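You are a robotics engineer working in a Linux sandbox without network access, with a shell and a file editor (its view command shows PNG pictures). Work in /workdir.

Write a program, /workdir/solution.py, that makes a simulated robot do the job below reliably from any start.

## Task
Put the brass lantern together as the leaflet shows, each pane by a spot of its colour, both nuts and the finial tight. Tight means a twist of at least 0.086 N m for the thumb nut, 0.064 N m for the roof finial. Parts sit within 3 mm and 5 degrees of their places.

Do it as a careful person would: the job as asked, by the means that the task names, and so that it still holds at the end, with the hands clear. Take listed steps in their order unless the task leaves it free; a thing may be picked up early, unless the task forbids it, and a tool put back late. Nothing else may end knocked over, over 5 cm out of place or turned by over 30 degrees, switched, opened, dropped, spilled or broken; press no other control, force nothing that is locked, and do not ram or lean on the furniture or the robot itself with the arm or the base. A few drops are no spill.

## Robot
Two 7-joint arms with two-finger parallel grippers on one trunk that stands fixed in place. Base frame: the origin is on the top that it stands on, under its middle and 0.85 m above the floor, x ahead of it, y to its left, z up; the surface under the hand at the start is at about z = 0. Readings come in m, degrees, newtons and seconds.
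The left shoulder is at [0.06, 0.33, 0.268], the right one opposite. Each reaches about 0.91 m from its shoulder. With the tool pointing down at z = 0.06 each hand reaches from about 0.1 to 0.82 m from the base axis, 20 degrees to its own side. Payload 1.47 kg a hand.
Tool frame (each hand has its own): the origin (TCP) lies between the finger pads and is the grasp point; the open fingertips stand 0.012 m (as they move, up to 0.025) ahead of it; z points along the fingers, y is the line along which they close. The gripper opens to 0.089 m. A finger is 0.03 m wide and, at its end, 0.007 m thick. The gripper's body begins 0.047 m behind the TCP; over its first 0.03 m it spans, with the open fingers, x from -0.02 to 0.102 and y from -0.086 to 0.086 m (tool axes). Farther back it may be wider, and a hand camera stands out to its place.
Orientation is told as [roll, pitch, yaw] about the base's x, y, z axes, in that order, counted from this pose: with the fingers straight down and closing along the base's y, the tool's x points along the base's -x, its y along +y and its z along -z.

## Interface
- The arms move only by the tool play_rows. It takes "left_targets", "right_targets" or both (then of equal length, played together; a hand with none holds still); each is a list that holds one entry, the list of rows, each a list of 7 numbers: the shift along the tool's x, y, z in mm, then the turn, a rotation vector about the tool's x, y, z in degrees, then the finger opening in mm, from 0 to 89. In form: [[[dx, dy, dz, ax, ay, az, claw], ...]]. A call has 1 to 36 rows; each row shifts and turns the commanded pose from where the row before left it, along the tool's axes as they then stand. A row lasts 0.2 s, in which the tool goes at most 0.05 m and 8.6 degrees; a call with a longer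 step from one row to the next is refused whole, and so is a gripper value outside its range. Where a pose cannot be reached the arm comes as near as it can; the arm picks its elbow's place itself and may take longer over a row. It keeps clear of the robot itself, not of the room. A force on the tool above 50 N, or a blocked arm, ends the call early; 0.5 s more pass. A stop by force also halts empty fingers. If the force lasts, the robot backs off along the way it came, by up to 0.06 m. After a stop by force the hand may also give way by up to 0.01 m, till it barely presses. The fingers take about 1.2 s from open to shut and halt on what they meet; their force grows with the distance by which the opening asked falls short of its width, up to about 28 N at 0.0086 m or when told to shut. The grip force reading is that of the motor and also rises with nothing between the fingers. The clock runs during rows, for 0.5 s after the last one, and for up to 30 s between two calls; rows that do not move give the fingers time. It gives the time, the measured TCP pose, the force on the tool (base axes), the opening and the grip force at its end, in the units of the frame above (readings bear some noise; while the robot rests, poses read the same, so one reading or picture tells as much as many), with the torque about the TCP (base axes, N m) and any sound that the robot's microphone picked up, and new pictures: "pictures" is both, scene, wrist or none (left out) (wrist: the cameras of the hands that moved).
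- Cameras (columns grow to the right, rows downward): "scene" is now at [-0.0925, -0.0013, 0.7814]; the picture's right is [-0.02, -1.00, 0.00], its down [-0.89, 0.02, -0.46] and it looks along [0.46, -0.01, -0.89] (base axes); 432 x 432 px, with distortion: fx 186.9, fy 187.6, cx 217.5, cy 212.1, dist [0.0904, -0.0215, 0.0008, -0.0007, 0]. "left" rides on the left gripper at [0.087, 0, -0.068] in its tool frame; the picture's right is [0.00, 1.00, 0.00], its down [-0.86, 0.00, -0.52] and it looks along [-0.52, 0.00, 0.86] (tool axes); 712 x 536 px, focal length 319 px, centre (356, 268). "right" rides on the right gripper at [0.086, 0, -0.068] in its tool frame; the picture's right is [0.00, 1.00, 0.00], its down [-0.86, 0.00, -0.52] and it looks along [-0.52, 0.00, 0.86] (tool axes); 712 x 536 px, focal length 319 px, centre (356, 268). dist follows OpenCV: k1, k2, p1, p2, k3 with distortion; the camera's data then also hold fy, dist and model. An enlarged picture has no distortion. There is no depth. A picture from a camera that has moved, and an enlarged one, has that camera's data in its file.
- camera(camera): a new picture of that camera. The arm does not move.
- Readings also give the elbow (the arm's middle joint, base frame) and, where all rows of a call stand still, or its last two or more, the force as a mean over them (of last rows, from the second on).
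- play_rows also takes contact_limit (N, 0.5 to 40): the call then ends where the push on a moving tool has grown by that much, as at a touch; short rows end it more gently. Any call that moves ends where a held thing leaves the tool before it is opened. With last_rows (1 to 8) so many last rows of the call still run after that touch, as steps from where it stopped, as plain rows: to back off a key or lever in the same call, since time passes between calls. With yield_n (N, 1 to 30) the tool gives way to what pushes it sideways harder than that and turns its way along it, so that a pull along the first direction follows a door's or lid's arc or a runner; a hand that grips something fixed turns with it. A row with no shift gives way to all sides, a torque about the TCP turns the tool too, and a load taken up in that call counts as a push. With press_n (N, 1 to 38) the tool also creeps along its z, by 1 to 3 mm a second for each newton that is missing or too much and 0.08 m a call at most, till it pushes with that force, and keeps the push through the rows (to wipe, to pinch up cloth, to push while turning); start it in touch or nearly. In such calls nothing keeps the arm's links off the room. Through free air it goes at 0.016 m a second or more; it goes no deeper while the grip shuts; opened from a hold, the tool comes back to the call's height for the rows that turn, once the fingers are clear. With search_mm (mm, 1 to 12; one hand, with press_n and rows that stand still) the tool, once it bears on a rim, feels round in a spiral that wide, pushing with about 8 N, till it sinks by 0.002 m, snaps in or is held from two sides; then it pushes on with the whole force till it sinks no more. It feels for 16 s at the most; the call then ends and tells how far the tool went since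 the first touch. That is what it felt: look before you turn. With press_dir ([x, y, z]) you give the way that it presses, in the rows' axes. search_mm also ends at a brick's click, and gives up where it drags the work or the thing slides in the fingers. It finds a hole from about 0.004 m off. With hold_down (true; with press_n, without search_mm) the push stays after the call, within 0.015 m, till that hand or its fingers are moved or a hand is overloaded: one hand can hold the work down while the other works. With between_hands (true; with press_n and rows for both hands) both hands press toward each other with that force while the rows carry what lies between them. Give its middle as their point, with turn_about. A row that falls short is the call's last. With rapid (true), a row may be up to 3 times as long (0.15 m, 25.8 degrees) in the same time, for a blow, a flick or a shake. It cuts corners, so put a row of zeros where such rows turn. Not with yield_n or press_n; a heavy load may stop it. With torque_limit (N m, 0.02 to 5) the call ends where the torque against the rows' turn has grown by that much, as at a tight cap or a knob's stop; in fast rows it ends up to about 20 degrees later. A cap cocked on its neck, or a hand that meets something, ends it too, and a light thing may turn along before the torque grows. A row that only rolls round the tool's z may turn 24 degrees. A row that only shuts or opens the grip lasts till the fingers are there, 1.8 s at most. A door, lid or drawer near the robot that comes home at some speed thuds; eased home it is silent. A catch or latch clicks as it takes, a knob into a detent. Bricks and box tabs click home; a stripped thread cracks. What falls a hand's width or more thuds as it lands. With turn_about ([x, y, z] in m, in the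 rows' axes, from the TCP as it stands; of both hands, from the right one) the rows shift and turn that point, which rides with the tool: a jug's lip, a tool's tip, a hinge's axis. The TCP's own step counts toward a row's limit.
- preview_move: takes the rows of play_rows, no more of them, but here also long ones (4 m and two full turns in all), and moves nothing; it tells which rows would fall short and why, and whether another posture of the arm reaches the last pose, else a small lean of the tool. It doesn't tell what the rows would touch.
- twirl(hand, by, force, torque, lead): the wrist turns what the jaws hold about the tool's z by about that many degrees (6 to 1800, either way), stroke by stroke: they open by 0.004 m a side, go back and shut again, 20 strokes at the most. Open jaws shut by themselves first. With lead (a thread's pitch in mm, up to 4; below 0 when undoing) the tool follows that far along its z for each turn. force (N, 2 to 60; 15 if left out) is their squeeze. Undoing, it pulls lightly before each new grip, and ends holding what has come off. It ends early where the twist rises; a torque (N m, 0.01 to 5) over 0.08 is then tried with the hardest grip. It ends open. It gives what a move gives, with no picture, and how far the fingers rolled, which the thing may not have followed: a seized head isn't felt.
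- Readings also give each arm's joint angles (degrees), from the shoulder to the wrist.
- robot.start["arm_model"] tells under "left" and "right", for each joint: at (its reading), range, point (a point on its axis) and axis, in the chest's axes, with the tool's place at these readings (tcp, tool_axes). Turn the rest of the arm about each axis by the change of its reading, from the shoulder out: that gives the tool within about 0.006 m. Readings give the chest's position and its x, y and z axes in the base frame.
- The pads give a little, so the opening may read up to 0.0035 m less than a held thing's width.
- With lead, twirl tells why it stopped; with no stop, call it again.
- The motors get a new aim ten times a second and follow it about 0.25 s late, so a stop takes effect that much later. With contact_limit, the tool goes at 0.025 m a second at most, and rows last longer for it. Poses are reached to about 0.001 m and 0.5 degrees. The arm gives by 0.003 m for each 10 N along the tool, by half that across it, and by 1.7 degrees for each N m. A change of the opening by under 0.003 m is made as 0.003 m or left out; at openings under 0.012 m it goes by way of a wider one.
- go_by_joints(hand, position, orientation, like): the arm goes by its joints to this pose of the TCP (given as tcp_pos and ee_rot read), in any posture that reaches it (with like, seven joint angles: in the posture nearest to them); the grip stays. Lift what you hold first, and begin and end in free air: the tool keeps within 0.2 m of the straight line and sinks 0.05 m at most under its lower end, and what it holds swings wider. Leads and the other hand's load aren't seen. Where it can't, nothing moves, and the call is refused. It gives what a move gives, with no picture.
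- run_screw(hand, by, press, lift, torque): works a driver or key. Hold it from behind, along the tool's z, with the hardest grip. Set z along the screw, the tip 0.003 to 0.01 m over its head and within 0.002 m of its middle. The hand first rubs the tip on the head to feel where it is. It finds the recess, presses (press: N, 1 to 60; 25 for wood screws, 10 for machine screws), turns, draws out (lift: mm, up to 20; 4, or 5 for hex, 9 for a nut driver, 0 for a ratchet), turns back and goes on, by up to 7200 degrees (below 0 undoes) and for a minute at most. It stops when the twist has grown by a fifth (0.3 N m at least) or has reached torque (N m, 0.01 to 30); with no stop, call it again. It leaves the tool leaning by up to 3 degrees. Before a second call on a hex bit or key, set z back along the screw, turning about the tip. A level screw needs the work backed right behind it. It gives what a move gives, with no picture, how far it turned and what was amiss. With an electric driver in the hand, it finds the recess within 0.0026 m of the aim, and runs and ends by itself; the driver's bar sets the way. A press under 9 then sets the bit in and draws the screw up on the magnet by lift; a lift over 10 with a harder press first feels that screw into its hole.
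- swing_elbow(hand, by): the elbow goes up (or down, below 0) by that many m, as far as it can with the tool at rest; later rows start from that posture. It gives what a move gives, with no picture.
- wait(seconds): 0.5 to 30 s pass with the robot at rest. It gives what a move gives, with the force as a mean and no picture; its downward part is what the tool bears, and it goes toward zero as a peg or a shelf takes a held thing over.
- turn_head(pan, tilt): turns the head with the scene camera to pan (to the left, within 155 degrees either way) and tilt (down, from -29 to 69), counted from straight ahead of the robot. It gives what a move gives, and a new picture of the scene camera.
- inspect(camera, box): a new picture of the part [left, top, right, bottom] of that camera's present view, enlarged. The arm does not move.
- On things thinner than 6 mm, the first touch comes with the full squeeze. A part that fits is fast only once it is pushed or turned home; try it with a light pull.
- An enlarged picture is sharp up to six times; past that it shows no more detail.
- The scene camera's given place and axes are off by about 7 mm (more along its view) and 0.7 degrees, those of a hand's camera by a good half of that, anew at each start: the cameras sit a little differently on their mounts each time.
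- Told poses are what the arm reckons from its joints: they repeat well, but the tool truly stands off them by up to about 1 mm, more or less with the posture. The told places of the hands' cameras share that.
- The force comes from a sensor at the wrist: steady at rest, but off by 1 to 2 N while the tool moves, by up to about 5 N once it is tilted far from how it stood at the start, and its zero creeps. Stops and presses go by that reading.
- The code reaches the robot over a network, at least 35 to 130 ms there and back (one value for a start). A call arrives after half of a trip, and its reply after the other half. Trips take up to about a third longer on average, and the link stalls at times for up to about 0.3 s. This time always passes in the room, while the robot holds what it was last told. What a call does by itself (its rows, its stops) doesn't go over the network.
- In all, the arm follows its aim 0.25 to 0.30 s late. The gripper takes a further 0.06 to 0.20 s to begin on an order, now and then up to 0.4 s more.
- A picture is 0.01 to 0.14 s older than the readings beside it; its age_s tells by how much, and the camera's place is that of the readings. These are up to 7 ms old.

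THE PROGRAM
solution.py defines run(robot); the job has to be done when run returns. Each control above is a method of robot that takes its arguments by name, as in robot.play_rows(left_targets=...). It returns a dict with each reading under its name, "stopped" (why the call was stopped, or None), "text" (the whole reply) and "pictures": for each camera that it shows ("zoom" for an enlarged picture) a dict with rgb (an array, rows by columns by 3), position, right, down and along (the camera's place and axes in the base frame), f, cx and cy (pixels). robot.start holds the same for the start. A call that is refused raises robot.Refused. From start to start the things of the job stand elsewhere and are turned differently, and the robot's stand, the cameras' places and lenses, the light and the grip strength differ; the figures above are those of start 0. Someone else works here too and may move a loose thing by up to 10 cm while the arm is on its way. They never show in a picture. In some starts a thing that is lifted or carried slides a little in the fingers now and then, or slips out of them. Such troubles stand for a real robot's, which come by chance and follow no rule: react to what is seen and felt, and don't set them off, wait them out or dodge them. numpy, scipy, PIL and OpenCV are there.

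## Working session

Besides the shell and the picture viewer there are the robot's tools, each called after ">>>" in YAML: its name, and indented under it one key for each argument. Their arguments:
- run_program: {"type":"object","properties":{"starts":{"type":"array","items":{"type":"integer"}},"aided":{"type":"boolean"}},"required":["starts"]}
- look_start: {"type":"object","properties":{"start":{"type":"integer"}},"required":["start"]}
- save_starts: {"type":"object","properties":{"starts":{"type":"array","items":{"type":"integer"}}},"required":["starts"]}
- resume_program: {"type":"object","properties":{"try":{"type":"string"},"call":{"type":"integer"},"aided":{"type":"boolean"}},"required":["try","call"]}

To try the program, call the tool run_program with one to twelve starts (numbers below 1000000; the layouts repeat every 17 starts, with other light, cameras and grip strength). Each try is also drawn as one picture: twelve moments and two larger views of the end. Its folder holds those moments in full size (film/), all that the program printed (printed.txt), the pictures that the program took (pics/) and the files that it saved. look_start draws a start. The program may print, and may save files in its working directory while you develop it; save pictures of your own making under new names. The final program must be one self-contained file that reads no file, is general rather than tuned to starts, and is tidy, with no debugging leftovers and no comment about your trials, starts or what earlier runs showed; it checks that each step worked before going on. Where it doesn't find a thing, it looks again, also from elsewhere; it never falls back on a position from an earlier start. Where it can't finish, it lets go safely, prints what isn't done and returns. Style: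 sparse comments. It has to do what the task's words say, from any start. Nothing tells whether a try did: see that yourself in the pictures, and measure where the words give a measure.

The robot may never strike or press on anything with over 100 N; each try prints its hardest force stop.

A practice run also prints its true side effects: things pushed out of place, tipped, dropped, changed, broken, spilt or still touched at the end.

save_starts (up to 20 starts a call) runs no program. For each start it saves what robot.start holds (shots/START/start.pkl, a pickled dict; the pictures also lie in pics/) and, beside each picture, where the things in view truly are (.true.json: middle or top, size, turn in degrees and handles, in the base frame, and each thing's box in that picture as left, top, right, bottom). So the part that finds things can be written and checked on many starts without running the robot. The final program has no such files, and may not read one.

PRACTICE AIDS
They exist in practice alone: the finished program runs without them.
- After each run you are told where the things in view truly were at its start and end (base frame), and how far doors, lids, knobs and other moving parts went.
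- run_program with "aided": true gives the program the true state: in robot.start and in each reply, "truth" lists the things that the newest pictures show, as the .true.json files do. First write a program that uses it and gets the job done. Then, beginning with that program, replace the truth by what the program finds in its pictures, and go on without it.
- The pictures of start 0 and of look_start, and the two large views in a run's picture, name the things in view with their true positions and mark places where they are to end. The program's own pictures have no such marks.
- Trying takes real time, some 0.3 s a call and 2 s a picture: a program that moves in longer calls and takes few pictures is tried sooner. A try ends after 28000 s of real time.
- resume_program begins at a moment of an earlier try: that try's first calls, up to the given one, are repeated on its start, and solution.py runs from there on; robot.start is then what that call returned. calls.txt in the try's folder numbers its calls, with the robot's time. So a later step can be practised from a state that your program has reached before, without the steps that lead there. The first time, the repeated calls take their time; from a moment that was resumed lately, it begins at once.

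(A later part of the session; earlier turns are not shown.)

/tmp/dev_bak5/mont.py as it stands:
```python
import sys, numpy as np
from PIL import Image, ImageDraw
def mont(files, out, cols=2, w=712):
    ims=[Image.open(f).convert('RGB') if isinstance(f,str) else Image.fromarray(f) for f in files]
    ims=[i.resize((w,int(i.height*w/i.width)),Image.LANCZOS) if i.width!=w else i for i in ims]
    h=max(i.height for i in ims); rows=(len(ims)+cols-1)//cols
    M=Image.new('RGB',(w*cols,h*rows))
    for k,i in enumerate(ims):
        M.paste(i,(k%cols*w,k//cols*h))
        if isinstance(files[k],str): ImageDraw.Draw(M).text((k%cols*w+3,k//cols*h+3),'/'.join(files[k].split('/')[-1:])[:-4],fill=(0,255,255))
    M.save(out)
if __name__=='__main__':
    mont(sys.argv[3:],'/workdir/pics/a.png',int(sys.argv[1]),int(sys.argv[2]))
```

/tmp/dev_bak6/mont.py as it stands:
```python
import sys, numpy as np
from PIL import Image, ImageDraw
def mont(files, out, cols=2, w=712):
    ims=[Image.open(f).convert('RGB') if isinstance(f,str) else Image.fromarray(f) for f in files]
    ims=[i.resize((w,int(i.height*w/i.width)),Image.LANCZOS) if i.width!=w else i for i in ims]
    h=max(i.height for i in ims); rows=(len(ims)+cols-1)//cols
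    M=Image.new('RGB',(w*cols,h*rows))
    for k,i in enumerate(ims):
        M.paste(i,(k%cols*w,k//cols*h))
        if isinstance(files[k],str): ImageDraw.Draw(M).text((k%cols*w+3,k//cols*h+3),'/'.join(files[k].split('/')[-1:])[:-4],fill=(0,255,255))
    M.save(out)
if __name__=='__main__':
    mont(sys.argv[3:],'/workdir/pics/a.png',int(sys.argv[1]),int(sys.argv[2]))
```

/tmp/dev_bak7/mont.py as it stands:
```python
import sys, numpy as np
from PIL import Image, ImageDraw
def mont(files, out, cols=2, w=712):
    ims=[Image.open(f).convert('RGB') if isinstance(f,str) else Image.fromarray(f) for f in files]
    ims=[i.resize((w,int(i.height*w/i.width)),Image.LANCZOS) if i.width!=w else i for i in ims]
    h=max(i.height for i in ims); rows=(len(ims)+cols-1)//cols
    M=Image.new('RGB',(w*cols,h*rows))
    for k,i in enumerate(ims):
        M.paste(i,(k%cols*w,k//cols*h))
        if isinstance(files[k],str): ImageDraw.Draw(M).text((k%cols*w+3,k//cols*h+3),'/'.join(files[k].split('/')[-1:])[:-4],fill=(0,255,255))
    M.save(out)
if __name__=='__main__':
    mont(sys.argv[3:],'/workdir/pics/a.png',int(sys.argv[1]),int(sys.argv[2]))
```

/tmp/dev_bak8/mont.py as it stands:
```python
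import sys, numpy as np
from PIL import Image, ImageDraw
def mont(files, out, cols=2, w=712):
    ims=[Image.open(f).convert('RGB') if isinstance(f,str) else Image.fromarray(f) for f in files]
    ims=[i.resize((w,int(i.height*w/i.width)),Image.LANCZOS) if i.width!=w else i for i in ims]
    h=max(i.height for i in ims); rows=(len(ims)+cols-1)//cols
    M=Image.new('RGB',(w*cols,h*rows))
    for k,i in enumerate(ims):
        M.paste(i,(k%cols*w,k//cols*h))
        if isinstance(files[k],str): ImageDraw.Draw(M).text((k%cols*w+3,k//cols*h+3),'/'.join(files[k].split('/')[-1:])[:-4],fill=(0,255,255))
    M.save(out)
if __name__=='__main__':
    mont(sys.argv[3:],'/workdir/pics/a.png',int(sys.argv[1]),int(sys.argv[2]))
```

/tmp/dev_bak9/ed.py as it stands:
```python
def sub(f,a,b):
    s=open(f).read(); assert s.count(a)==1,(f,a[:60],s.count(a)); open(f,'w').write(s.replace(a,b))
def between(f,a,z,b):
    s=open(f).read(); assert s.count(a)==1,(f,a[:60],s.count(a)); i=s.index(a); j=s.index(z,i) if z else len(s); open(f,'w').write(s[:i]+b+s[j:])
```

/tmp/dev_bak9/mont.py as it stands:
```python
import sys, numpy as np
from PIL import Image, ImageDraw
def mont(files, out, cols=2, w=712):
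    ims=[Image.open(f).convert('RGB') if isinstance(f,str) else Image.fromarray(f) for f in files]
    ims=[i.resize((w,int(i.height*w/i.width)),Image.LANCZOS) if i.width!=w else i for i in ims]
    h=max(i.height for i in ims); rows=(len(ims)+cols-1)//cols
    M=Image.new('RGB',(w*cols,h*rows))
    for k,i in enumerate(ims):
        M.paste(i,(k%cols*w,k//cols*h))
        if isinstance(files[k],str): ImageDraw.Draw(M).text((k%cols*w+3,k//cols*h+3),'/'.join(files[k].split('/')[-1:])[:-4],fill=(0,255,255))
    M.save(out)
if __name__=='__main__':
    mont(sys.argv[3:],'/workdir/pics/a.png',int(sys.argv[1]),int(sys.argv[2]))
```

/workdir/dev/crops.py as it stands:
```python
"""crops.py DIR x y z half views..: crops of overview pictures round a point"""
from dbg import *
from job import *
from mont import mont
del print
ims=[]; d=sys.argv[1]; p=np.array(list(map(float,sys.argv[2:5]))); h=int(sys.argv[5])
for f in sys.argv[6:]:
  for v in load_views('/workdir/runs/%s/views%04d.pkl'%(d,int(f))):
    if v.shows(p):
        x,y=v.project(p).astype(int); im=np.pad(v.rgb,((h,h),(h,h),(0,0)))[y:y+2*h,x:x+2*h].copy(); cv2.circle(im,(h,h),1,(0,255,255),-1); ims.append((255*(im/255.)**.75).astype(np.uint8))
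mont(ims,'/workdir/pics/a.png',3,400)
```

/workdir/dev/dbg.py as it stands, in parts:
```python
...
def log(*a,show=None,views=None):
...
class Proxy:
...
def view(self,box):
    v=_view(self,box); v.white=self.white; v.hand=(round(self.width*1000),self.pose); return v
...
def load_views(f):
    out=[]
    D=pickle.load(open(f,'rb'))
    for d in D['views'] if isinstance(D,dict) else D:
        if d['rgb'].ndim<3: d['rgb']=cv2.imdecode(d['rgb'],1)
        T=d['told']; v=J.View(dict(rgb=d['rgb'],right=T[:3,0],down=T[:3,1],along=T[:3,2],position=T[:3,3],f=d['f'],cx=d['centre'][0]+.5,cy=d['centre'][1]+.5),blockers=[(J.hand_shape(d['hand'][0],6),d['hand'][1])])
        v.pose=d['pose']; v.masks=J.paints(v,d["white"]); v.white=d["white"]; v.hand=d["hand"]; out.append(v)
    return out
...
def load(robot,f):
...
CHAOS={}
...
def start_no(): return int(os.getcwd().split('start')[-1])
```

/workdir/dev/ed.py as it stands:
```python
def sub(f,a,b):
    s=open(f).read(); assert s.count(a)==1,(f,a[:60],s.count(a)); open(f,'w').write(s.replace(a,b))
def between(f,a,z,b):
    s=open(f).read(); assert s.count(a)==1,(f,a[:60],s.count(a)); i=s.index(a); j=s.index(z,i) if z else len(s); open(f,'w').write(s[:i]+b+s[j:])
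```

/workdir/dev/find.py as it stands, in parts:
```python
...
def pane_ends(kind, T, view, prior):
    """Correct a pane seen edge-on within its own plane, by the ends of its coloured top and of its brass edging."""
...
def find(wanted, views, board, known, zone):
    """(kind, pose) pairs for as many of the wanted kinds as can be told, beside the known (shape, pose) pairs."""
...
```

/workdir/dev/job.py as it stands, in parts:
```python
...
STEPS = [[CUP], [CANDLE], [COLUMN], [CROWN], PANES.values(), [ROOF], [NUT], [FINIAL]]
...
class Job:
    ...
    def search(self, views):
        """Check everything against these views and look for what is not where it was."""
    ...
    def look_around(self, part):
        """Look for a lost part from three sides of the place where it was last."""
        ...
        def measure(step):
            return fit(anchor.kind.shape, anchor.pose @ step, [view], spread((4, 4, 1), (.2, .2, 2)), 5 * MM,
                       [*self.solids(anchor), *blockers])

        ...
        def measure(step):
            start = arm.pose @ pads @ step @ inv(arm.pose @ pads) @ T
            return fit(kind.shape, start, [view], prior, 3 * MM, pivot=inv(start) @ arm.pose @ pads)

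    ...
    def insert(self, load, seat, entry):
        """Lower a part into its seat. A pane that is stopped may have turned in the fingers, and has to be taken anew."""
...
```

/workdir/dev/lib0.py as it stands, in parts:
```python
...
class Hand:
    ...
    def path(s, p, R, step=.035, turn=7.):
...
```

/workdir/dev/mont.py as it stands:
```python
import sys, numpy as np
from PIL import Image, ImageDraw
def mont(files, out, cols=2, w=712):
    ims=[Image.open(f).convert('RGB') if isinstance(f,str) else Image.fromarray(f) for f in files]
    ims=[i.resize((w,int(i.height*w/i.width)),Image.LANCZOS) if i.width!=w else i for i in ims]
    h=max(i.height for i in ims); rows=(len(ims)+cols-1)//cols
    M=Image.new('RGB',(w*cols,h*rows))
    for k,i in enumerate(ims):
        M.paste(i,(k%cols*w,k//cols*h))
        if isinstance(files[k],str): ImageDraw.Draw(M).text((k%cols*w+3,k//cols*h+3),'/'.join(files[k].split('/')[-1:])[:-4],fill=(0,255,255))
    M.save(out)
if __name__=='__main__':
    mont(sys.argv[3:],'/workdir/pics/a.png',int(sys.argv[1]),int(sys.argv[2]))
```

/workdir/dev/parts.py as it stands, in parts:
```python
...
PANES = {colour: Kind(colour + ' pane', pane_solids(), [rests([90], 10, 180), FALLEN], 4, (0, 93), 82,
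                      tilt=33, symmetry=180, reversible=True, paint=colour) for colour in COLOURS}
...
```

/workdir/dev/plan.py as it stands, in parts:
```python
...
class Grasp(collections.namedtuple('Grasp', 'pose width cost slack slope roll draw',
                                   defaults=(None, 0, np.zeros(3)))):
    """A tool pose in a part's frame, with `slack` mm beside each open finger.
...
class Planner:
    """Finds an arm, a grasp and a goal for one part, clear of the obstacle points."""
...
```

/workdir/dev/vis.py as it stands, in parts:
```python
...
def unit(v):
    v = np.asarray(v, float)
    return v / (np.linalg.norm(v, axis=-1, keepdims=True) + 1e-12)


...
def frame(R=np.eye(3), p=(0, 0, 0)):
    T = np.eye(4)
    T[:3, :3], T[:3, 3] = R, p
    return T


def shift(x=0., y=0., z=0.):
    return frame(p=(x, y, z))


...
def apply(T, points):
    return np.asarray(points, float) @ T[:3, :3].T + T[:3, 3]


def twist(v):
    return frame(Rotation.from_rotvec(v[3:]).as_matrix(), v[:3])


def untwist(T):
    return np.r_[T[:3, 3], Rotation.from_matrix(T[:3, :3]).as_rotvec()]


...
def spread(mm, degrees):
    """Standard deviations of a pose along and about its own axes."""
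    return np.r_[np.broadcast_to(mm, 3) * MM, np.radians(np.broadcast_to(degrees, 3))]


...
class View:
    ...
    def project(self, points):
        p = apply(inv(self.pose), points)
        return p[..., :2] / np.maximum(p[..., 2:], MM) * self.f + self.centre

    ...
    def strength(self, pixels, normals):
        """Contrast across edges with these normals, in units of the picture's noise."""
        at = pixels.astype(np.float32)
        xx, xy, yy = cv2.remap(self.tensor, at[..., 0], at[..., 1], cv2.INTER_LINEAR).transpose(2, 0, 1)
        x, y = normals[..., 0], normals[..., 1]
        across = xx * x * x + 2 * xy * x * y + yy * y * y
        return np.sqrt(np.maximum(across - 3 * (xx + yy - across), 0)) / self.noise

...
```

```bash
cd /workdir
cat > solution.py <<'EOT'
import sys; sys.path.insert(0,'/workdir/dev')
from dbg import *
import dbg
def run(robot):
    g=np.random.default_rng(start_no())
    def drop(): return (g.uniform(.04,.12),g.uniform(-.004,.004),g.uniform(-.025,.025))
    dbg.CHAOS['pane']=[drop(),0,drop(),0,0,drop()]
    J.PATIENCE=14; J.STEPS[5:]=[]
    try: J.run(Proxy(robot))
    except Exception: print(traceback.format_exc()[-700:])
EOT
```

```text
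(no output)
```

>>> run_program:
  starts: [38,42,44,47,32,33]

```text
start 38: the program ran to its end; ended at 2052 s after 1044 calls; force stops 0; side effects: none; picture: runs/042_start38/film.png
truly, at the start (base frame, m): lantern base middle [0.292, 0.015, 0.075], turned -90.0 degrees; candle cup middle [0.159, 0.267, 0.018], turned -148.0 degrees; short candle middle [0.216, 0.211, 0.037], turned 39.0 degrees; lantern column middle [0.207, 0.345, 0.05], turned -90.0 degrees; lantern column middle [0.207, 0.3, 0.05], turned -90.0 degrees; lantern column middle [0.207, 0.255, 0.05], turned -90.0 degrees; lantern column middle [0.257, 0.345, 0.05], turned -90.0 degrees; lantern column middle [0.257, 0.3, 0.05], turned -90.0 degrees; lantern column middle [0.257, 0.255, 0.05], turned -90.0 degrees; slotted crown middle [0.332, 0.19, 0.024], turned -90.0 degrees; red pane middle [0.198, -0.195, 0.059], turned -90.0 degrees; green pane middle [0.238, -0.12, 0.059], turned -90.0 degrees; blue pane middle [0.278, -0.195, 0.059], turned -90.0 degrees; red pane middle [0.278, -0.12, 0.059], turned -90.0 degrees; green pane middle [0.238, -0.195, 0.059], turned -90.0 degrees; blue pane middle [0.198, -0.12, 0.059], turned -90.0 degrees
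truly, at the end (base frame, m): lantern base middle [0.292, 0.015, 0.075], turned -90.0 degrees; candle cup middle [0.292, 0.016, 0.04], turned 31.0 degrees; short candle middle [0.291, 0.016, 0.057], turned -124.0 degrees; lantern column middle [0.235, -0.017, 0.066], turned -98.0 degrees; lantern column middle [0.235, 0.048, 0.066], turned 21.0 degrees; lantern column middle [0.292, 0.082, 0.066], turned -158.0 degrees; lantern column middle [0.35, 0.048, 0.066], turned 79.0 degrees; lantern column middle [0.349, -0.018, 0.066], turned 174.0 degrees; slotted crown middle [0.292, 0.016, 0.107], turned -90.0 degrees; red pane middle [0.235, 0.016, 0.075], turned -90.0 degrees; green pane middle [0.263, -0.034, 0.075], turned -29.0 degrees; blue pane middle [0.234, -0.247, 0.014], turned -89.0 degrees; red pane middle [0.349, 0.017, 0.075], turned -90.0 degrees; green pane middle [0.321, 0.065, 0.075], turned -30.0 degrees; blue pane middle [0.263, 0.064, 0.075], turned 30.0 degrees; lantern roof middle [0.291, -0.379, 0.046], turned -177.0 degrees
162 setback: the cup is not where it was
441 setback: the part slipped out of the fingers
520 setback: the part slipped out of the fingers
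582 setback: there is no way to take the green pane
644 setback: the part slipped out of the fingers
705 setback: there is no way to take the blue pane
784 setback: there is no way to take the blue pane
812 setback: there is no way to take the blue pane
844 setback: there is no way to take the blue pane
879 setback: there is no way to take the blue pane
910 setback: there is no way to take the blue pane
943 setback: there is no way to take the blue pane
974 setback: there is no way to take the blue pane
1008 setback: there is no way to take the blue pane
1040 setback: there is no way to take the blue pane
1044 not done: blue pane

start 42: the program ran to its end; ended at 1290 s after 719 calls; force stops 0; side effects: none; picture: runs/042_start42/film.png
truly, at the start (base frame, m): lantern base middle [0.374, 0.007, 0.075], turned 170.0 degrees; candle cup middle [0.212, 0.14, 0.024], turned -90.0 degrees; short candle middle [0.336, 0.371, 0.037], turned -80.0 degrees; lantern column middle [0.207, 0.345, 0.05], turned -90.0 degrees; lantern column middle [0.207, 0.3, 0.05], turned -90.0 degrees; lantern column middle [0.207, 0.255, 0.05], turned -90.0 degrees; lantern column middle [0.257, 0.345, 0.05], turned -90.0 degrees; lantern column middle [0.257, 0.3, 0.05], turned -90.0 degrees; lantern column middle [0.257, 0.255, 0.05], turned -90.0 degrees; slotted crown middle [0.332, 0.19, 0.024], turned -90.0 degrees; red pane middle [0.198, -0.195, 0.059], turned -90.0 degrees; green pane middle [0.238, -0.12, 0.059], turned -90.0 degrees; blue pane middle [0.278, -0.195, 0.059], turned -90.0 degrees; red pane middle [0.278, -0.12, 0.059], turned -90.0 degrees; green pane middle [0.238, -0.195, 0.059], turned -90.0 degrees; blue pane middle [0.198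, -0.12, 0.059], turned -90.0 degrees
truly, at the end (base frame, m): lantern base middle [0.292, 0.007, 0.075], turned 170.0 degrees; candle cup middle [0.291, 0.007, 0.04], turned -141.0 degrees; short candle middle [0.291, 0.007, 0.057], turned -32.0 degrees; lantern column middle [0.314, -0.055, 0.066], turned -158.0 degrees; lantern column middle [0.226, 0.019, 0.066], turned 177.0 degrees; lantern column middle [0.357, -0.004, 0.066], turned 130.0 degrees; lantern column middle [0.269, 0.069, 0.066], turned 163.0 degrees; lantern column middle [0.25, -0.044, 0.066], turned -96.0 degrees; lantern column middle [0.334, 0.058, 0.066], turned -153.0 degrees; slotted crown middle [0.292, 0.006, 0.107], turned -70.0 degrees; red pane middle [0.303, 0.062, 0.075], turned -10.0 degrees; green pane middle [0.248, 0.043, 0.075], turned 50.0 degrees; blue pane middle [0.347, 0.027, 0.075], turned -70.0 degrees; red pane middle [0.284, -0.049, 0.075], turned 170.0 degrees; green pane middle [0.337, -0.029, 0.075], turned -130.0 degrees; blue pane middle [0.239, -0.012, 0.075], turned -70.0 degrees
206 setback: the part slipped out of the fingers
349 setback: the part slipped out of the fingers
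428 setback: the part slipped out of the fingers
514 setback: the green pane does not go in
562 setback: the part slipped out of the fingers
719 the lantern is together

start 44: the program ran to its end; ended at 1670 s after 866 calls; force stops 0; side effects: none; picture: runs/042_start44/film.png
truly, at the start (base frame, m): lantern base middle [0.233, 0.006, 0.075], turned -14.0 degrees; candle cup middle [0.212, 0.14, 0.024], turned -90.0 degrees; short candle middle [0.212, 0.2, 0.037], turned -90.0 degrees; lantern column middle [0.207, 0.345, 0.05], turned -90.0 degrees; lantern column middle [0.207, 0.3, 0.05], turned -90.0 degrees; lantern column middle [0.207, 0.255, 0.05], turned -90.0 degrees; lantern column middle [0.257, 0.345, 0.05], turned -90.0 degrees; lantern column middle [0.257, 0.3, 0.05], turned -90.0 degrees; lantern column middle [0.257, 0.255, 0.05], turned -90.0 degrees; slotted crown middle [0.332, 0.19, 0.024], turned -90.0 degrees; red pane middle [0.198, -0.195, 0.059], turned -90.0 degrees; green pane middle [0.238, -0.12, 0.059], turned -90.0 degrees; blue pane middle [0.278, -0.195, 0.059], turned -90.0 degrees; red pane middle [0.278, -0.12, 0.059], turned -90.0 degrees; green pane middle [0.238, -0.195, 0.059], turned -90.0 degrees; blue pane middle [0.198, -0.12, 0.059], turned -90.0 degrees
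truly, at the end (base frame, m): lantern base middle [0.293, 0.011, 0.075], turned -14.0 degrees; candle cup middle [0.293, 0.011, 0.04], turned 129.0 degrees; short candle middle [0.292, 0.011, 0.057], turned -177.0 degrees; lantern column middle [0.358, -0.005, 0.066], turned 136.0 degrees; lantern column middle [0.229, 0.027, 0.066], turned -172.0 degrees; lantern column middle [0.275, 0.074, 0.066], turned 174.0 degrees; lantern column middle [0.339, 0.059, 0.066], turned 167.0 degrees; lantern column middle [0.247, -0.037, 0.066], turned 7.0 degrees; lantern column middle [0.312, -0.053, 0.066], turned 55.0 degrees; slotted crown middle [0.294, 0.011, 0.107], turned -74.0 degrees; red pane middle [0.307, 0.066, 0.075], turned -14.0 degrees; green pane middle [0.336, -0.029, 0.075], turned -134.0 degrees; blue pane middle [0.239, -0.004, 0.075], turned -74.0 degrees; red pane middle [0.281, -0.044, 0.075], turned -14.0 degrees; green pane middle [0.254, 0.051, 0.075], turned -134.0 degrees; blue pane middle [0.35, 0.026, 0.075], turned 106.0 degrees
326 setback: the part slipped out of the fingers
379 setback: the part slipped out of the fingers
451 setback: the part slipped out of the fingers
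513 setback: the part slipped out of the fingers
582 setback: the part slipped out of the fingers
752 setback: the green pane is not where it was
866 the lantern is together

start 47: the program ran to its end; ended at 1792 s after 987 calls; force stops 0; side effects: none; picture: runs/042_start47/film.png
truly, at the start (base frame, m): lantern base middle [0.229, -0.11, 0.075], turned -2.0 degrees; candle cup middle [0.407, -0.124, 0.024], turned -78.0 degrees; short candle middle [0.306, 0.321, 0.011], turned -180.0 degrees; lantern column middle [0.207, 0.245, 0.05], turned -90.0 degrees; lantern column middle [0.207, 0.2, 0.05], turned -90.0 degrees; lantern column middle [0.207, 0.155, 0.05], turned -90.0 degrees; lantern column middle [0.257, 0.245, 0.05], turned -90.0 degrees; lantern column middle [0.257, 0.2, 0.05], turned -90.0 degrees; lantern column middle [0.257, 0.155, 0.05], turned -90.0 degrees; slotted crown middle [0.332, 0.09, 0.024], turned -90.0 degrees; red pane middle [0.198, -0.295, 0.059], turned -90.0 degrees; green pane middle [0.238, -0.22, 0.059], turned -90.0 degrees; blue pane middle [0.278, -0.295, 0.059], turned -90.0 degrees; red pane middle [0.278, -0.22, 0.059], turned -90.0 degrees; green pane middle [0.238, -0.295, 0.059], turned -90.0 degrees; blue pane middle [0.198, -0.22, 0.059], turned -90.0 degrees
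truly, at the end (base frame, m): lantern base middle [0.292, -0.088, 0.075], turned 0.0 degrees; candle cup middle [0.293, -0.088, 0.04], turned 112.0 degrees; short candle middle [0.294, -0.088, 0.057], turned -35.0 degrees; lantern column middle [0.226, -0.088, 0.066], turned 14.0 degrees; lantern column middle [0.358, -0.088, 0.066], turned 158.0 degrees; lantern column middle [0.325, -0.145, 0.066], turned -82.0 degrees; lantern column middle [0.259, -0.146, 0.066], turned 8.0 degrees; lantern column middle [0.259, -0.03, 0.066], turned -94.0 degrees; lantern column middle [0.324, -0.031, 0.066], turned -119.0 degrees; slotted crown middle [0.292, -0.089, 0.107], turned 120.0 degrees; red pane middle [0.292, -0.145, 0.075], turned 0.0 degrees; green pane middle [0.342, -0.119, 0.075], turned 60.0 degrees; blue pane middle [0.343, -0.059, 0.075], turned -60.0 degrees; red pane middle [0.292, -0.031, 0.075], turned 0.0 degrees; green pane middle [0.242, -0.059, 0.075], turned -120.0 degrees; blue pane middle [0.243, -0.116, 0.075], turned -60.0 degrees
352 setback: the part slipped out of the fingers
427 setback: the part slipped out of the fingers
525 setback: the part slipped out of the fingers
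580 setback: the red pane does not go in
648 setback: the green pane does not go in
691 setback: there is no way to take the red pane
739 setback: the green pane does not go in
987 the lantern is together

start 32: the program ran to its end; ended at 1120 s after 603 calls; force stops 0; side effects: none; picture: runs/042_start32/film.png
truly, at the start (base frame, m): lantern base middle [0.292, 0.065, 0.075], turned -90.0 degrees; candle cup middle [0.32, -0.049, 0.024], turned 98.0 degrees; short candle middle [0.255, 0.451, 0.025], turned 74.0 degrees; lantern column middle [0.207, 0.395, 0.05], turned -90.0 degrees; lantern column middle [0.207, 0.35, 0.05], turned -90.0 degrees; lantern column middle [0.207, 0.305, 0.05], turned -90.0 degrees; lantern column middle [0.257, 0.395, 0.05], turned -90.0 degrees; lantern column middle [0.257, 0.35, 0.05], turned -90.0 degrees; lantern column middle [0.257, 0.305, 0.05], turned -90.0 degrees; slotted crown middle [0.332, 0.24, 0.024], turned -90.0 degrees; red pane middle [0.198, -0.145, 0.059], turned -90.0 degrees; green pane middle [0.238, -0.07, 0.059], turned -90.0 degrees; blue pane middle [0.278, -0.145, 0.059], turned -90.0 degrees; red pane middle [0.278, -0.07, 0.059], turned -90.0 degrees; green pane middle [0.238, -0.145, 0.059], turned -90.0 degrees; blue pane middle [0.198, -0.07, 0.059], turned -90.0 degrees
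truly, at the end (base frame, m): lantern base middle [0.291, 0.065, 0.075], turned -90.0 degrees; candle cup middle [0.292, 0.065, 0.04], turned -51.0 degrees; short candle middle [0.293, 0.064, 0.057], turned -17.0 degrees; lantern column middle [0.348, 0.032, 0.066], turned 93.0 degrees; lantern column middle [0.291, 0.131, 0.066], turned -174.0 degrees; lantern column middle [0.291, 0.0, 0.066], turned -129.0 degrees; lantern column middle [0.234, 0.033, 0.066], turned -169.0 degrees; lantern column middle [0.349, 0.098, 0.066], turned 68.0 degrees; lantern column middle [0.234, 0.098, 0.066], turned -132.0 degrees; slotted crown middle [0.292, 0.066, 0.107], turned -30.0 degrees; red pane middle [0.349, 0.065, 0.075], turned -90.0 degrees; green pane middle [0.262, 0.017, 0.075], turned 150.0 degrees; blue pane middle [0.263, 0.116, 0.075], turned -150.0 degrees; red pane middle [0.234, 0.066, 0.075], turned -90.0 degrees; green pane middle [0.322, 0.115, 0.075], turned -30.0 degrees; blue pane middle [0.321, 0.017, 0.075], turned -150.0 degrees
320 setback: the part slipped out of the fingers
391 setback: the part slipped out of the fingers
496 setback: the part slipped out of the fingers
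603 the lantern is together

start 33: the program ran to its end; ended at 1189 s after 638 calls; force stops 0; side effects: none; picture: runs/042_start33/film.png
truly, at the start (base frame, m): lantern base middle [0.382, -0.069, 0.075], turned -174.0 degrees; candle cup middle [0.182, 0.105, 0.024], turned -114.0 degrees; short candle middle [0.292, 0.299, 0.037], turned 97.0 degrees; lantern column middle [0.204, 0.264, 0.05], turned -90.0 degrees; lantern column middle [0.204, 0.219, 0.05], turned -90.0 degrees; lantern column middle [0.205, 0.174, 0.05], turned -90.0 degrees; lantern column middle [0.254, 0.264, 0.05], turned -90.0 degrees; lantern column middle [0.254, 0.219, 0.05], turned -90.0 degrees; lantern column middle [0.255, 0.174, 0.05], turned -90.0 degrees; slotted crown middle [0.33, 0.109, 0.024], turned -90.0 degrees; red pane middle [0.197, -0.276, 0.059], turned -90.0 degrees; green pane middle [0.237, -0.201, 0.059], turned -90.0 degrees; blue pane middle [0.277, -0.276, 0.059], turned -90.0 degrees; red pane middle [0.277, -0.201, 0.059], turned -90.0 degrees; green pane middle [0.237, -0.276, 0.059], turned -90.0 degrees; blue pane middle [0.197, -0.201, 0.059], turned -90.0 degrees
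truly, at the end (base frame, m): lantern base middle [0.29, -0.075, 0.075], turned -174.0 degrees; candle cup middle [0.289, -0.075, 0.04], turned -76.0 degrees; short candle middle [0.289, -0.075, 0.057], turned 68.0 degrees; lantern column middle [0.224, -0.082, 0.066], turned 24.0 degrees; lantern column middle [0.355, -0.067, 0.066], turned 148.0 degrees; lantern column middle [0.329, -0.128, 0.066], turned 101.0 degrees; lantern column middle [0.262, -0.135, 0.066], turned 13.0 degrees; lantern column middle [0.316, -0.015, 0.066], turned 46.0 degrees; lantern column middle [0.25, -0.021, 0.066], turned -32.0 degrees; slotted crown middle [0.29, -0.075, 0.107], turned 126.0 degrees; red pane middle [0.295, -0.132, 0.075], turned 6.0 degrees; green pane middle [0.239, -0.051, 0.075], turned -114.0 degrees; blue pane middle [0.336, -0.04, 0.075], turned -54.0 degrees; red pane middle [0.285, -0.018, 0.075], turned -174.0 degrees; green pane middle [0.343, -0.098, 0.075], turned 66.0 degrees; blue pane middle [0.244, -0.109, 0.075], turned -54.0 degrees
271 setback: the part slipped out of the fingers
359 setback: the part slipped out of the fingers
424 setback: the part slipped out of the fingers
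526 setback: the part slipped out of the fingers
638 the lantern is together
```

```bash
cd /workdir/runs; grep -h "search\|around\|plan move\|CHAOS\|setback" 042_start38/log.txt | sed -n '3,22p' | cut -c1-170; for s in 42 47; do echo == $s; grep -h -B7 "does not go in" 042_start$s/log.txt | grep -v "^S\|marks" | cut -c1-150;  grep -h "search\|around\|plan move" 042_start$s/log.txt | tail -n +3 | cut -c1-170; done
```

```text
105/224 plan move column left None [-0.4035 0.1405 -0.9041] [0.3417 0.3393 0.0120] [0.0 0.0 1.0] 8.997 
128/284 plan move cup left 30 [-0.4572 0.3421 -0.8210] [0.3635 -0.2306 0.0135] [-0.0211 -0.0846 0.9962] 32.68 
162 setback: the cup is not where it was 
190/411 search [('cup', ([0.314, -0.252, 0.024], 0, -144))] 
439/903 CHAOS drop red pane 0.07886 
441 setback: the part slipped out of the fingers 
471/958 search [('red pane', ([0.275, -0.11, 0.058], 4, 90))] 
518/1051 CHAOS drop blue pane 0.09077 
520 setback: the part slipped out of the fingers 
543/1090 search [('blue pane', ([0.258, -0.228, 0.063], 30, -90))] 
582 setback: there is no way to take the green pane ([0.2638, 0.0656, 0.1357], [0.7, -0.2, 0.7], [0.06, 0.03, -0.03], [48.9, -18.6, 3.4, 152.1, 1.8, 46.5, 81.6])
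604/1212 search [] 
642/1286 CHAOS drop red pane 0.1068 
644 setback: the part slipped out of the fingers 
674/1339 search [('red pane', ([0.275, -0.113, 0.058], 3, 91)) ('blue pane', ([0.235, -0.246, 0.017], 88, -89))] 
705 setback: there is no way to take the blue pane ([0.3146, 0.0698, 0.1393], [0.2, -0.2, 1.0], [-0.02, 0.08, -0.01], [58.0, 8.3, 6.0, 123.0, -22.1, 52.1, -72.3])
732/1457 search [] 
784 setback: there is no way to take the blue pane ([0.3492, 0.0146, 0.1356], [0.7, -0.7, 0.6], [0.12, 0.14, -0.01], [44.2, -0.4, 3.2, 133.8, 0.1, 46.7, -42.3])
806/1597 search [] 
812 setback: there is no way to take the blue pane ([0.3492, 0.0146, 0.1356], [0.7, -0.7, 0.6], [0.12, 0.14, -0.01], [44.2, -0.4, 3.2, 133.8, 0.1, 46.7, -42.3])
== 42
503/918 hold green pane [-19.6 -0.0 29.4 0.0 2.7 -0.0] 1 0.0043 #51
505/920 lantern crown [0.2933 0.0059 0.1034] d [0.0 -0.8 0.0 -0.1 0.0 0.1] 0.6643 #52
507/925 lowered [5.5 -0.2 -52.3] 52.62 [-0.8 -1.6 0.8] 
509/927 lowered [6.1 0.1 -52.3] 52.62 [-0.2 -1.6 1.1] 
511/929 lowered [5.7 0.3 -52.2] 52.52 [0.0 -1.1 0.3] 
513/931 lowered [6.1 0.2 -52.2] 52.52 [-0.1000 -0.6000 0.6000] 
514 setback: the green pane does not go in 
378/694 search [('red pane', ([0.279, -0.107, 0.058], 2, 91))] 
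451/826 search [('blue pane', ([0.275, -0.172, 0.058], 4, 91))] 
546/987 search [] 
591/1062 search [('red pane', ([0.199, -0.214, 0.058], 4, 90))] 
== 47
563/1014 plan seat red pane right 89.96 0.07573 cost 8.221 tilt 10 
567/1021 sight red pane [0.2780 -0.2215 0.0584] d [-0.0001 -0.0002 0.0000] tilt 0.1361 0.5796 0.8803 #65
570/1026 grip red pane 0.0043 [0.1 0.2 0.1 -0.2 0.0 0.1] 
575/1037 hold red pane [-17.4 -0.0 26.9 0.0 2.6 -0.0] 1 0.0043 #66
577/1039 lantern crown [0.2925 -0.0864 0.1038] d [-0.1 0.7 0.2 0.0 0.0 -0.0] 0.6361 #67
579/1044 lowered [6.2 0.5 -53.7] 54.06 [-0.1 -0.2 1.1] 
580 setback: the red pane does not go in 
--
634/1146 hold green pane [4.9 -0.0 10.1 -0.0 -10.4 0.0] 1 0.0043 #72
636/1147 lantern crown [0.2926 -0.0870 0.1038] d [0.5 0.4 -0.1 0.1 -0.1 0.0] 0.6772 #73
638/1152 lowered [-7.1 -0.0 -56.0] 56.44 [0.5 2.2 1.3] 
640/1154 lowered [-6.5 0.1 -55.2] 55.54 [1.6 2.2 0.7] 
642/1156 lowered [-6.2 -0.5 -55.0] 55.34 [0.8 2.1 1.2] 
644/1158 lowered [-6.1 0.1 -54.9] 55.24 [0.2 0.7 1.3] 
646/1160 lowered [-6.1 -0.1 -54.6] 54.94 [0.1000 0.9000 0.3000] 
648 setback: the green pane does not go in 
--
722/1304 plan seat green pane right 87.09 -120 cost 8.759 tilt 10 
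726/1311 sight green pane [0.2445 -0.2152 0.0585] d [-0.0024 -0.0013 -0.0001] tilt 1.05 0.4065 0.6601 #79
729/1317 grip green pane 0.0043 [1.1 0.3 -0.1 -0.1 -0.0 -0.1] 
734/1326 hold green pane [0.7 0.0 -12.9 -0.0 0.6 0.0] 1 0.0043 #80
736/1327 lantern crown [0.2920 -0.0870 0.1036] d [0.3 -0.5 -0.1 0.0 -0.1 -0.1] 0.6288 #81
738/1335 lowered [1.9 0.7 -13.7] 13.81 [-0.6000 -0.1000 0.3000] 
739 setback: the green pane does not go in 
138/268 plan move candle left 35 [-0.4808 -0.2717 -0.8337] [0.2035 0.0004 0.0120] [0.0 0.0 1.0] 7.734 
375/702 search [('red pane', ([0.278, -0.221, 0.059], 0, 90))] 
451/832 search [('green pane', ([0.24, -0.23, 0.058], 2, 89))] 
557/999 search [('red pane', ([0.18, -0.291, 0.032], 76, -73))] 
617/1112 search [('red pane', ([0.277, -0.176, 0.046], 73, 98))] 
685/1226 search [] 
718/1285 search [('red pane', ([0.174, -0.288, 0.019], 67, 102)) ('green pane', ([0.242, -0.215, 0.058], 2, 90))] 
799/1432 search [] 
805/1444 plan move red pane left None [-0.0035 0.1032 -0.9947] [0.2366 0.1007 0.0340] [-0.5000 -0.8660 -0.0000] 23.32 
835/1509 plan move red pane right None [-0.2446 -0.4336 -0.8673] [0.2781 -0.2215 0.0120] [0.0 0.0 1.0] 7.573 
893/1616 plan move red pane right None [-0.3400 -0.1542 -0.9277] [0.2375 -0.2944 0.0120] [-0.0000 0.0000 1.0000] 25.7 
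```

```bash
cd /workdir/dev; ls /workdir/runs/042_start38/*.pkl | grep -v "/o" | xargs -n1 basename | tail -28 | tr '\n' ' '; python crops.py 042_start38 .234 -.247 .014 170 $(ls /workdir/runs/042_start38/views*.pkl | tail -1 | grep -o '[0-9]*.pkl' | cut -c1-4)
```

```text
state0627.pkl state0674.pkl state0699.pkl state0732.pkl state0763.pkl state0806.pkl state0840.pkl state0873.pkl state0906.pkl state0937.pkl state0970.pkl state1002.pkl state1036.pkl views0060.pkl views0190.pkl views0471.pkl views0543.pkl views0604.pkl views0674.pkl views0732.pkl views0806.pkl views0840.pkl views0873.pkl views0906.pkl views0937.pkl views0970.pkl views1002.pkl views1036.pkl 
```

View /workdir/pics/a.png

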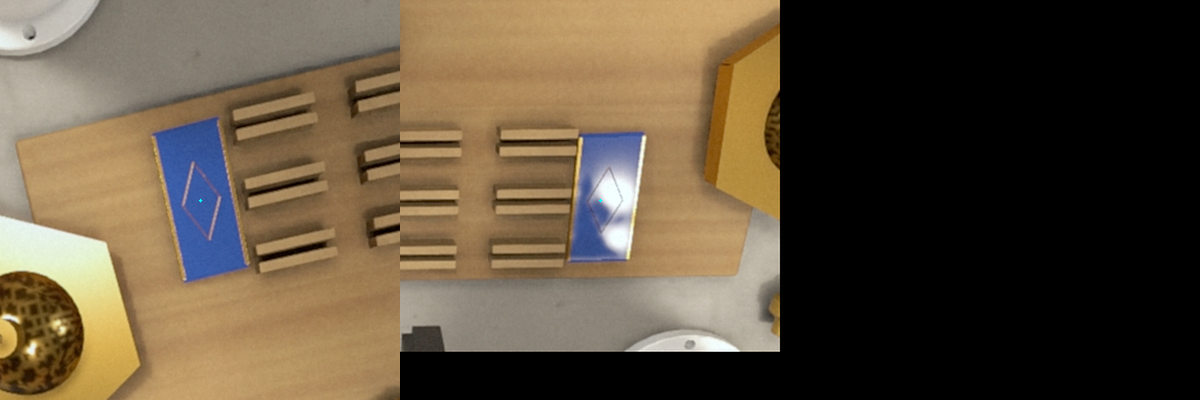

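```bash
cd /workdir/dev; R=/workdir/runs; python mont.py 2 640 $R/042_start42/o051.jpg $R/042_start47/o066.jpg $R/042_start47/o072.jpg $R/042_start47/o080.jpg; grep -h -B1 "hold.*pane" $R/042_start*/log.txt $R/036_start*/log.txt | grep -v '^--' | paste - - | awk '{$1="";print}' | sed 's/[0-9]*\/[0-9]* hold//' | awk '{for(i=1;i<=NF;i++) if($i=="pane"){x=substr($(i+1),2)+0; z=$(i+3)+0; p=$(i+5)+0; n++; if(x>3||x<-3||z>3.5||z<-3.5||p>3||p<-3) print}} END{print n}' | cut -c1-140
```

```text
 marks 3 [-1.6 -3.3 -2.1]  red pane [-0.5 0.0 3.6 -0.0 1.2 -0.0] 1 0.0043 #69
 marks 3 [2.2 -11.9 1.9]  green pane [-19.6 -0.0 29.4 0.0 2.7 -0.0] 1 0.0043 #51
 marks 3 [-1.2 8.0 -2.4]  green pane [-8.3 -0.0 12.1 0.0 2.0 -0.0] 1 0.0043 #53
 marks 3 [2.8 3.2 -0.6]  red pane [0.3 0.0 4.6 -0.0 -1.3 0.0] 1 0.0043 #75
 marks 2 [4.3 0.0]  green pane [1.6 0.0 -0.6 0.0 -6.3 0.0] 1 0.0044 #85
 marks 3 [1.6 -11.1 1.3]  red pane [-17.4 -0.0 26.9 0.0 2.6 -0.0] 1 0.0043 #66
 marks 2 [2.5 0.2]  red pane [-17.7 -0.0 22.8 0.0 3.6 0.0] 1 0.0043 #68
 marks 2 [4.8 -7.7]  green pane [4.9 -0.0 10.1 -0.0 -10.4 0.0] 1 0.0043 #72
 marks 1 [0.8932]  green pane [4.9 -0.0 10.4 -0.0 -9.9 0.0] 1 0.0043 #74
 marks 3 [7.4 10.1 3.8]  green pane [0.7 0.0 -12.9 -0.0 0.6 0.0] 1 0.0043 #80
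 marks 3 [0.5270 0.6875 0.8009]  green pane [0.6 0.0 -13.5 -0.0 0.3 0.0] 1 0.0043 #82
 marks 3 [0.1761 0.1380 0.1575]  green pane [0.5 0.0 -13.7 -0.0 0.3 0.0] 1 0.0043 #83
 marks 3 [-0.1760 -0.1379 -0.1578]  green pane [0.6 0.0 -13.5 -0.0 0.3 0.0] 1 0.0043 #84
 marks 3 [0.3522 0.2762 0.0000]  green pane [0.4 0.0 -13.9 -0.0 0.5 0.0] 1 0.0043 #85
 marks 3 [-0.3513 -0.2748 -0.1595]  green pane [0.6 0.0 -13.6 -0.0 0.4 0.0] 1 0.0043 #86
 marks 3 [-0.1758 -0.1377 -0.1584]  green pane [0.7 0.0 -13.5 -0.0 0.4 0.0] 1 0.0043 #87
 grip red pane 0.0439 [-0.5 -0.6 -0.3 0.4 0.1 -0.1]  red pane [1.7 -0.1 1.8 -0.8 -3.8 0.6] 0.5899 0.0439 #104
 lowered [-9.6 -0.6 -10.5] 14.27 [-0.2 -0.5 1.2]  red pane [2.6 -0.2 2.5 -1.2 -5.9 0.7] 0.7193 0.0439 #105
 lowered [-8.6 0.7 -11.1] 13.98 [-0.1 -0.3 1.2]  red pane [2.7 -0.3 2.5 -1.3 -6.2 0.8] 0.697 0.0439 #106
 marks 3 [0.0 -5.7 0.2]  green pane [5.4 -0.0 -9.1 -0.0 -1.1 0.0] 1 0.0044 #58
 grip green pane 0.044 [0.7 -0.0 0.2 -0.2 -0.0 -0.2]  green pane [-9.4 -1.9 11.4 -0.2 4.2 -0.4] 0.4942 0.044 #83
 marks 3 [-1.2 -3.9 -0.8]  green pane [2.4 -0.0 -5.3 -0.0 -0.1 -0.0] 1 0.0044 #114
 marks 3 [0.1771 0.2828 -0.1590]  green pane [2.3 -0.0 -4.8 -0.0 -0.3 -0.0] 1 0.0044 #115
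 grip blue pane 0.044 [1.0 -0.0 -0.5 0.1 0.1 -0.0]  blue pane [1.6 -0.3 4.4 -0.1 1.8 0.1] 0.7605 0.044 #73
 marks 3 [-2.9 -3.9 -1.3]  blue pane [-0.1 -0.0 5.2 -0.0 -0.3 0.0] 1 0.0043 #44
 marks 3 [-3.1 -5.2 -3.9]  blue pane [-0.1 0.0 5.5 -0.0 1.6 0.0] 1 0.0043 #66
 marks 3 [-3.6 -4.0 -1.6]  green pane [0.7 0.0 5.1 0.0 -0.7 -0.0] 1 0.0043 #74
 marks 3 [-2.1 -3.2 -1.8]  blue pane [-0.1 -0.0 4.0 -0.0 0.4 -0.0] 1 0.0045 #40
125
```

View /workdir/pics/a.png

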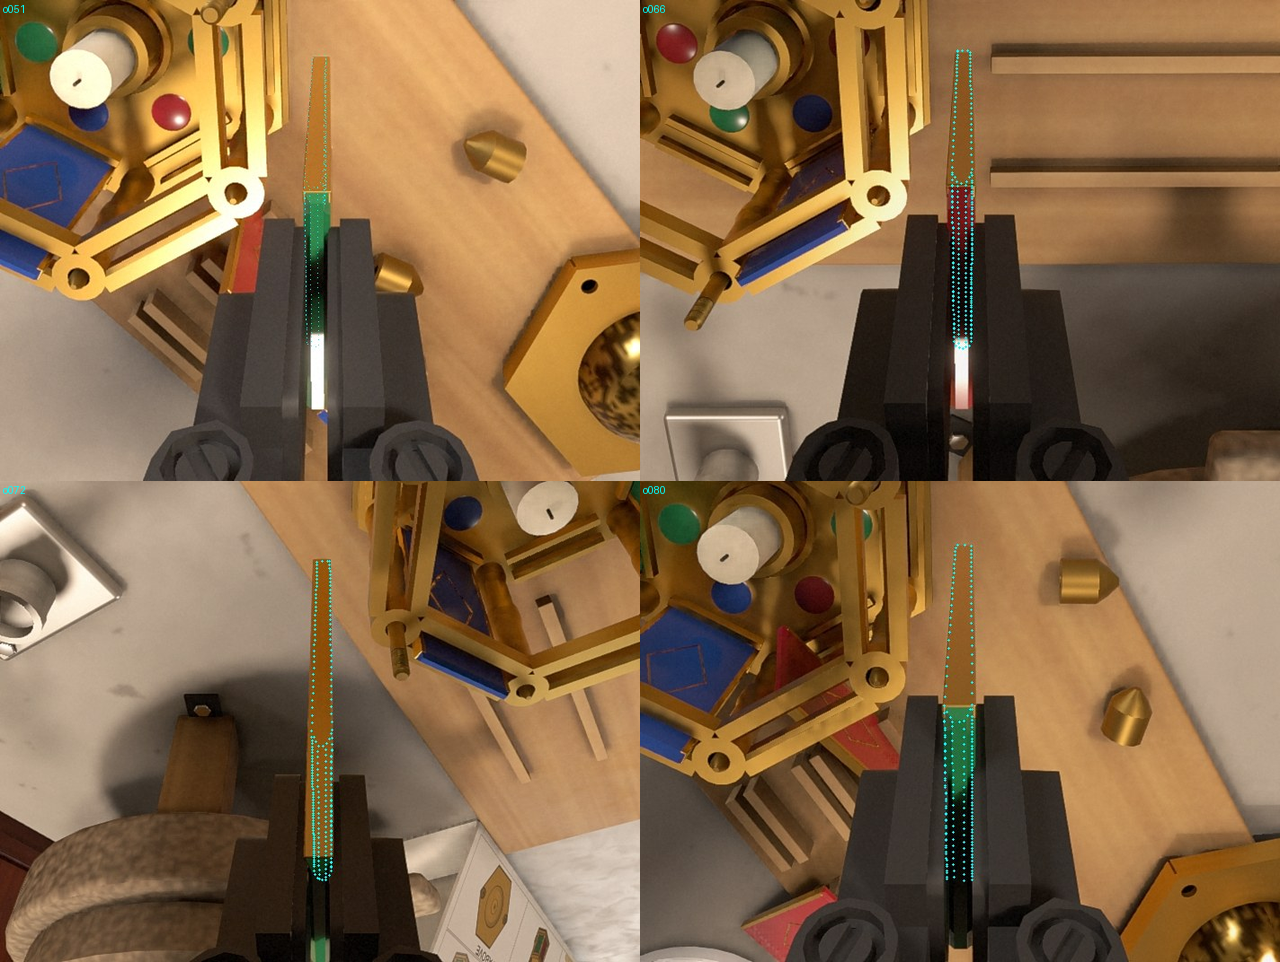

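```bash
cd /workdir/dev; python - <<'EOT'
from ed import *
between('find.py','def pane_ends(','def find(','''def pane_marks(kind, T, view):
    """Where the ends of a pane's coloured top and the foot of its edging show, as (point, seen) pairs in its frame."""
    colour = np.where(view.rgb.min(2) > 200, .5, view.masks[kind.paint] - 1. * view.masks['brass']).astype(np.float32)
    out, steps, marks = np.array([np.sign(apply(inv(T), view.eye)[0]), 0, 0]), np.arange(-80, 81), []
    for point, way in ((22 * out + 90.3 * UP, out), (93 * UP - 20.8 * out, -out), (22 * out + 2.7 * UP, -3 * UP)):
        line = (point + np.outer(steps * .2, way)) * MM
        at = view.project(apply(T, line + np.array([[[0, y * MM, 0]] for y in (-.6, 0, .6)]))).astype(np.float32)
        if way[2]:
            clear = np.tanh(view.strength(at, unit(at[:, -1:] - at[:, :1])).mean(0) / 2.5)
        else:
            profile = cv2.remap(colour, at[..., 0], at[..., 1], cv2.INTER_LINEAR, borderMode=cv2.BORDER_REPLICATE)
            clear = np.convolve(np.pad(profile.mean(0), 8, 'edge'), np.sign(np.arange(-8, 9)) / 8, 'valid')
        clear = clear - np.abs(steps) / 400
        if clear.max() > .42:
            marks.append((point * MM, line[clear.argmax()]))
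    return marks


def fit_marks(kind, T, view, prior):
    """Correct a pane seen edge-on within its own plane; None where its marks are missing or don't agree."""
    eye, top, rows, results = apply(inv(T), view.eye), shift(z=kind.height), [], []
    for point, seen in pane_marks(kind, T, view):
        normal = unit(np.cross(seen - eye, [0, 1, 0]))
        rows.append(np.r_[normal, np.cross(point - top[:3, 3], normal), normal @ (seen - point)] / (.4 * MM))
    for used in (used for count in (2, 3) for used in itertools.combinations(rows, count)):
        system = np.vstack([np.c_[np.diag(1 / prior), np.zeros(6)], *used])
        step, misfit, *_ = np.linalg.lstsq(system[:, :6], system[:, 6], rcond=None)
        results.append((misfit.sum() + 16 * (3 - len(used)), step))
    misfit, step = min(results, key=lambda r: r[0], default=(np.inf, None))
    log('marks', [row[6] * .4 for row in rows], misfit)
    return T @ top @ twist(step) @ inv(top) if misfit < 26 else None


''')
between('job.py',"            load.held = inv(arm.pose) @ pane_ends(","\n        def measure(step):\n            start","""            T = fit_marks(kind, T, view, spread((1.3, .01, 5), (.01, 3, .01)))
            load.held = load.held if T is None else inv(arm.pose) @ T
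            log('hold', kind.name, untwist(load.held @ load.grasp.pose) / spread(1, 1), int(T is not None), arm.width, show=(view, kind.shape, arm.pose @ load.held))
            return T is not None
""")
EOT
cat > t_marks.py <<'EOT'
from dbg import *
from job import *
import glob,re
del print
L=[]; builtins.log=lambda *a,**k:L.append(a)
n=0
for d in sorted(glob.glob('/workdir/runs/03[1-6]_start*')+glob.glob('/workdir/runs/04[2-9]_start*')):
  if not os.path.exists(d+'/log.txt'): continue
  first=True
  for l in open(d+'/log.txt'):
    if ' grip ' in l: first=True
    m=re.search(r'hold (\w+) pane \[(.*?)\] \S+ 0.004\d* #(\d+)',l)
    if m and first:
      first=False; f=d+'/o%03d.pkl'%int(m[3]); v=load_views(f)[0]; T=pickle.load(open(f,'rb'))['T']; H=v.hand[1]
      old=np.array(m[2].split(),float); T0=H@inv(twist(old*spread(1,1)))@inv(H)@T
      L.clear(); P=fit_marks(PANES[m[1]],T0,v,spread((1.3,.01,5),(.01,3,.01))); n+=1
      new=None if P is None else untwist(inv(H)@P@inv(T0)@H)/spread(1,1)
      if new is None or np.abs(new-old)[[0,2,4]].max()>1.5 or L[0][2]>12: print(d[-11:],m[3],old[[0,2,4]],None if new is None else new[[0,2,4]].round(1),np.round(L[0][1],1),round(L[0][2],1))
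print(n)
EOT
python t_marks.py
```

```text
032_start24 61 [-0.9 -0.7  0.4] [-0.6 -1.   0.3] [-1.1 -0.3] 16.1
032_start31 51 [-1.1  1.5 -1.5] [-0.2  0.   0.2] [ 0.2  0.  -0.1] 0.0
033_start33 63 [-0.6 -0.7 -0.2] [-0.6 -0.7 -0.2] [1.  0.9] 16.5
033_start34 60 [-0.1  0.6  1.6] [-0.1  0.6  1.6] [0.3 2.4] 16.3
033_start35 44 [-2.   2.5  0.8] [-2.   2.5  0.8] [ 0.2 -1.1] 16.7
033_start35 71 [-3.   3.   0.1] [-3.   3.   0.1] [ 1.  -0.6] 17.3
033_start39 56 [-0.7 -1.4 -0. ] [-0.7 -1.3 -0.1] [-1.4 -1. ] 16.1
033_start44 65 [-0.5 -0.7  0.7] [-0.5 -0.7  0.7] [-0.9  0.4] 16.1
033_start45 72 [ 0.1 -1.1  0.1] [-1.2  0.9  0.2] [ 0.6 -0.2  0.3] 0.7
036_start38 78 [-0.5 -0.6  0.7] [-0.5 -0.6  0.7] [-0.9  0.4] 16.1
036_start42 60 [-0.4 -1.   0.2] [-0.4 -1.1  0. ] [-1.  -0.6] 16.1
036_start43 79 [-0.5 -0.9 -0.1] [-0.5 -0.9 -0.1] [-1.  -0.7] 16.0
042_start42 51 [-19.6  29.4   2.7] [ 0.2 -3.9 -0.3] [  2.2 -11.9   1.9] 16.8
042_start44 68 [-0.3 -0.5  0.5] [-0.3 -0.5  0.5] [-0.6  0.3] 16.0
042_start44 89 [0.9 2.6 1.2] [0.9 2.6 1.2] [-2.8 -2.3] 19.9
042_start47 66 [-17.4  26.9   2.6] [ 0.1 -2.9 -0.1] [  1.6 -11.3   1.3] 16.5
042_start47 72 [  4.9  10.1 -10.4] None [ 4.8 -7.7] 32.9
042_start47 91 [-0.  0.  0.] [ 0.1 -0.8 -0.9] [1.2 0. ] 17.3
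174
```

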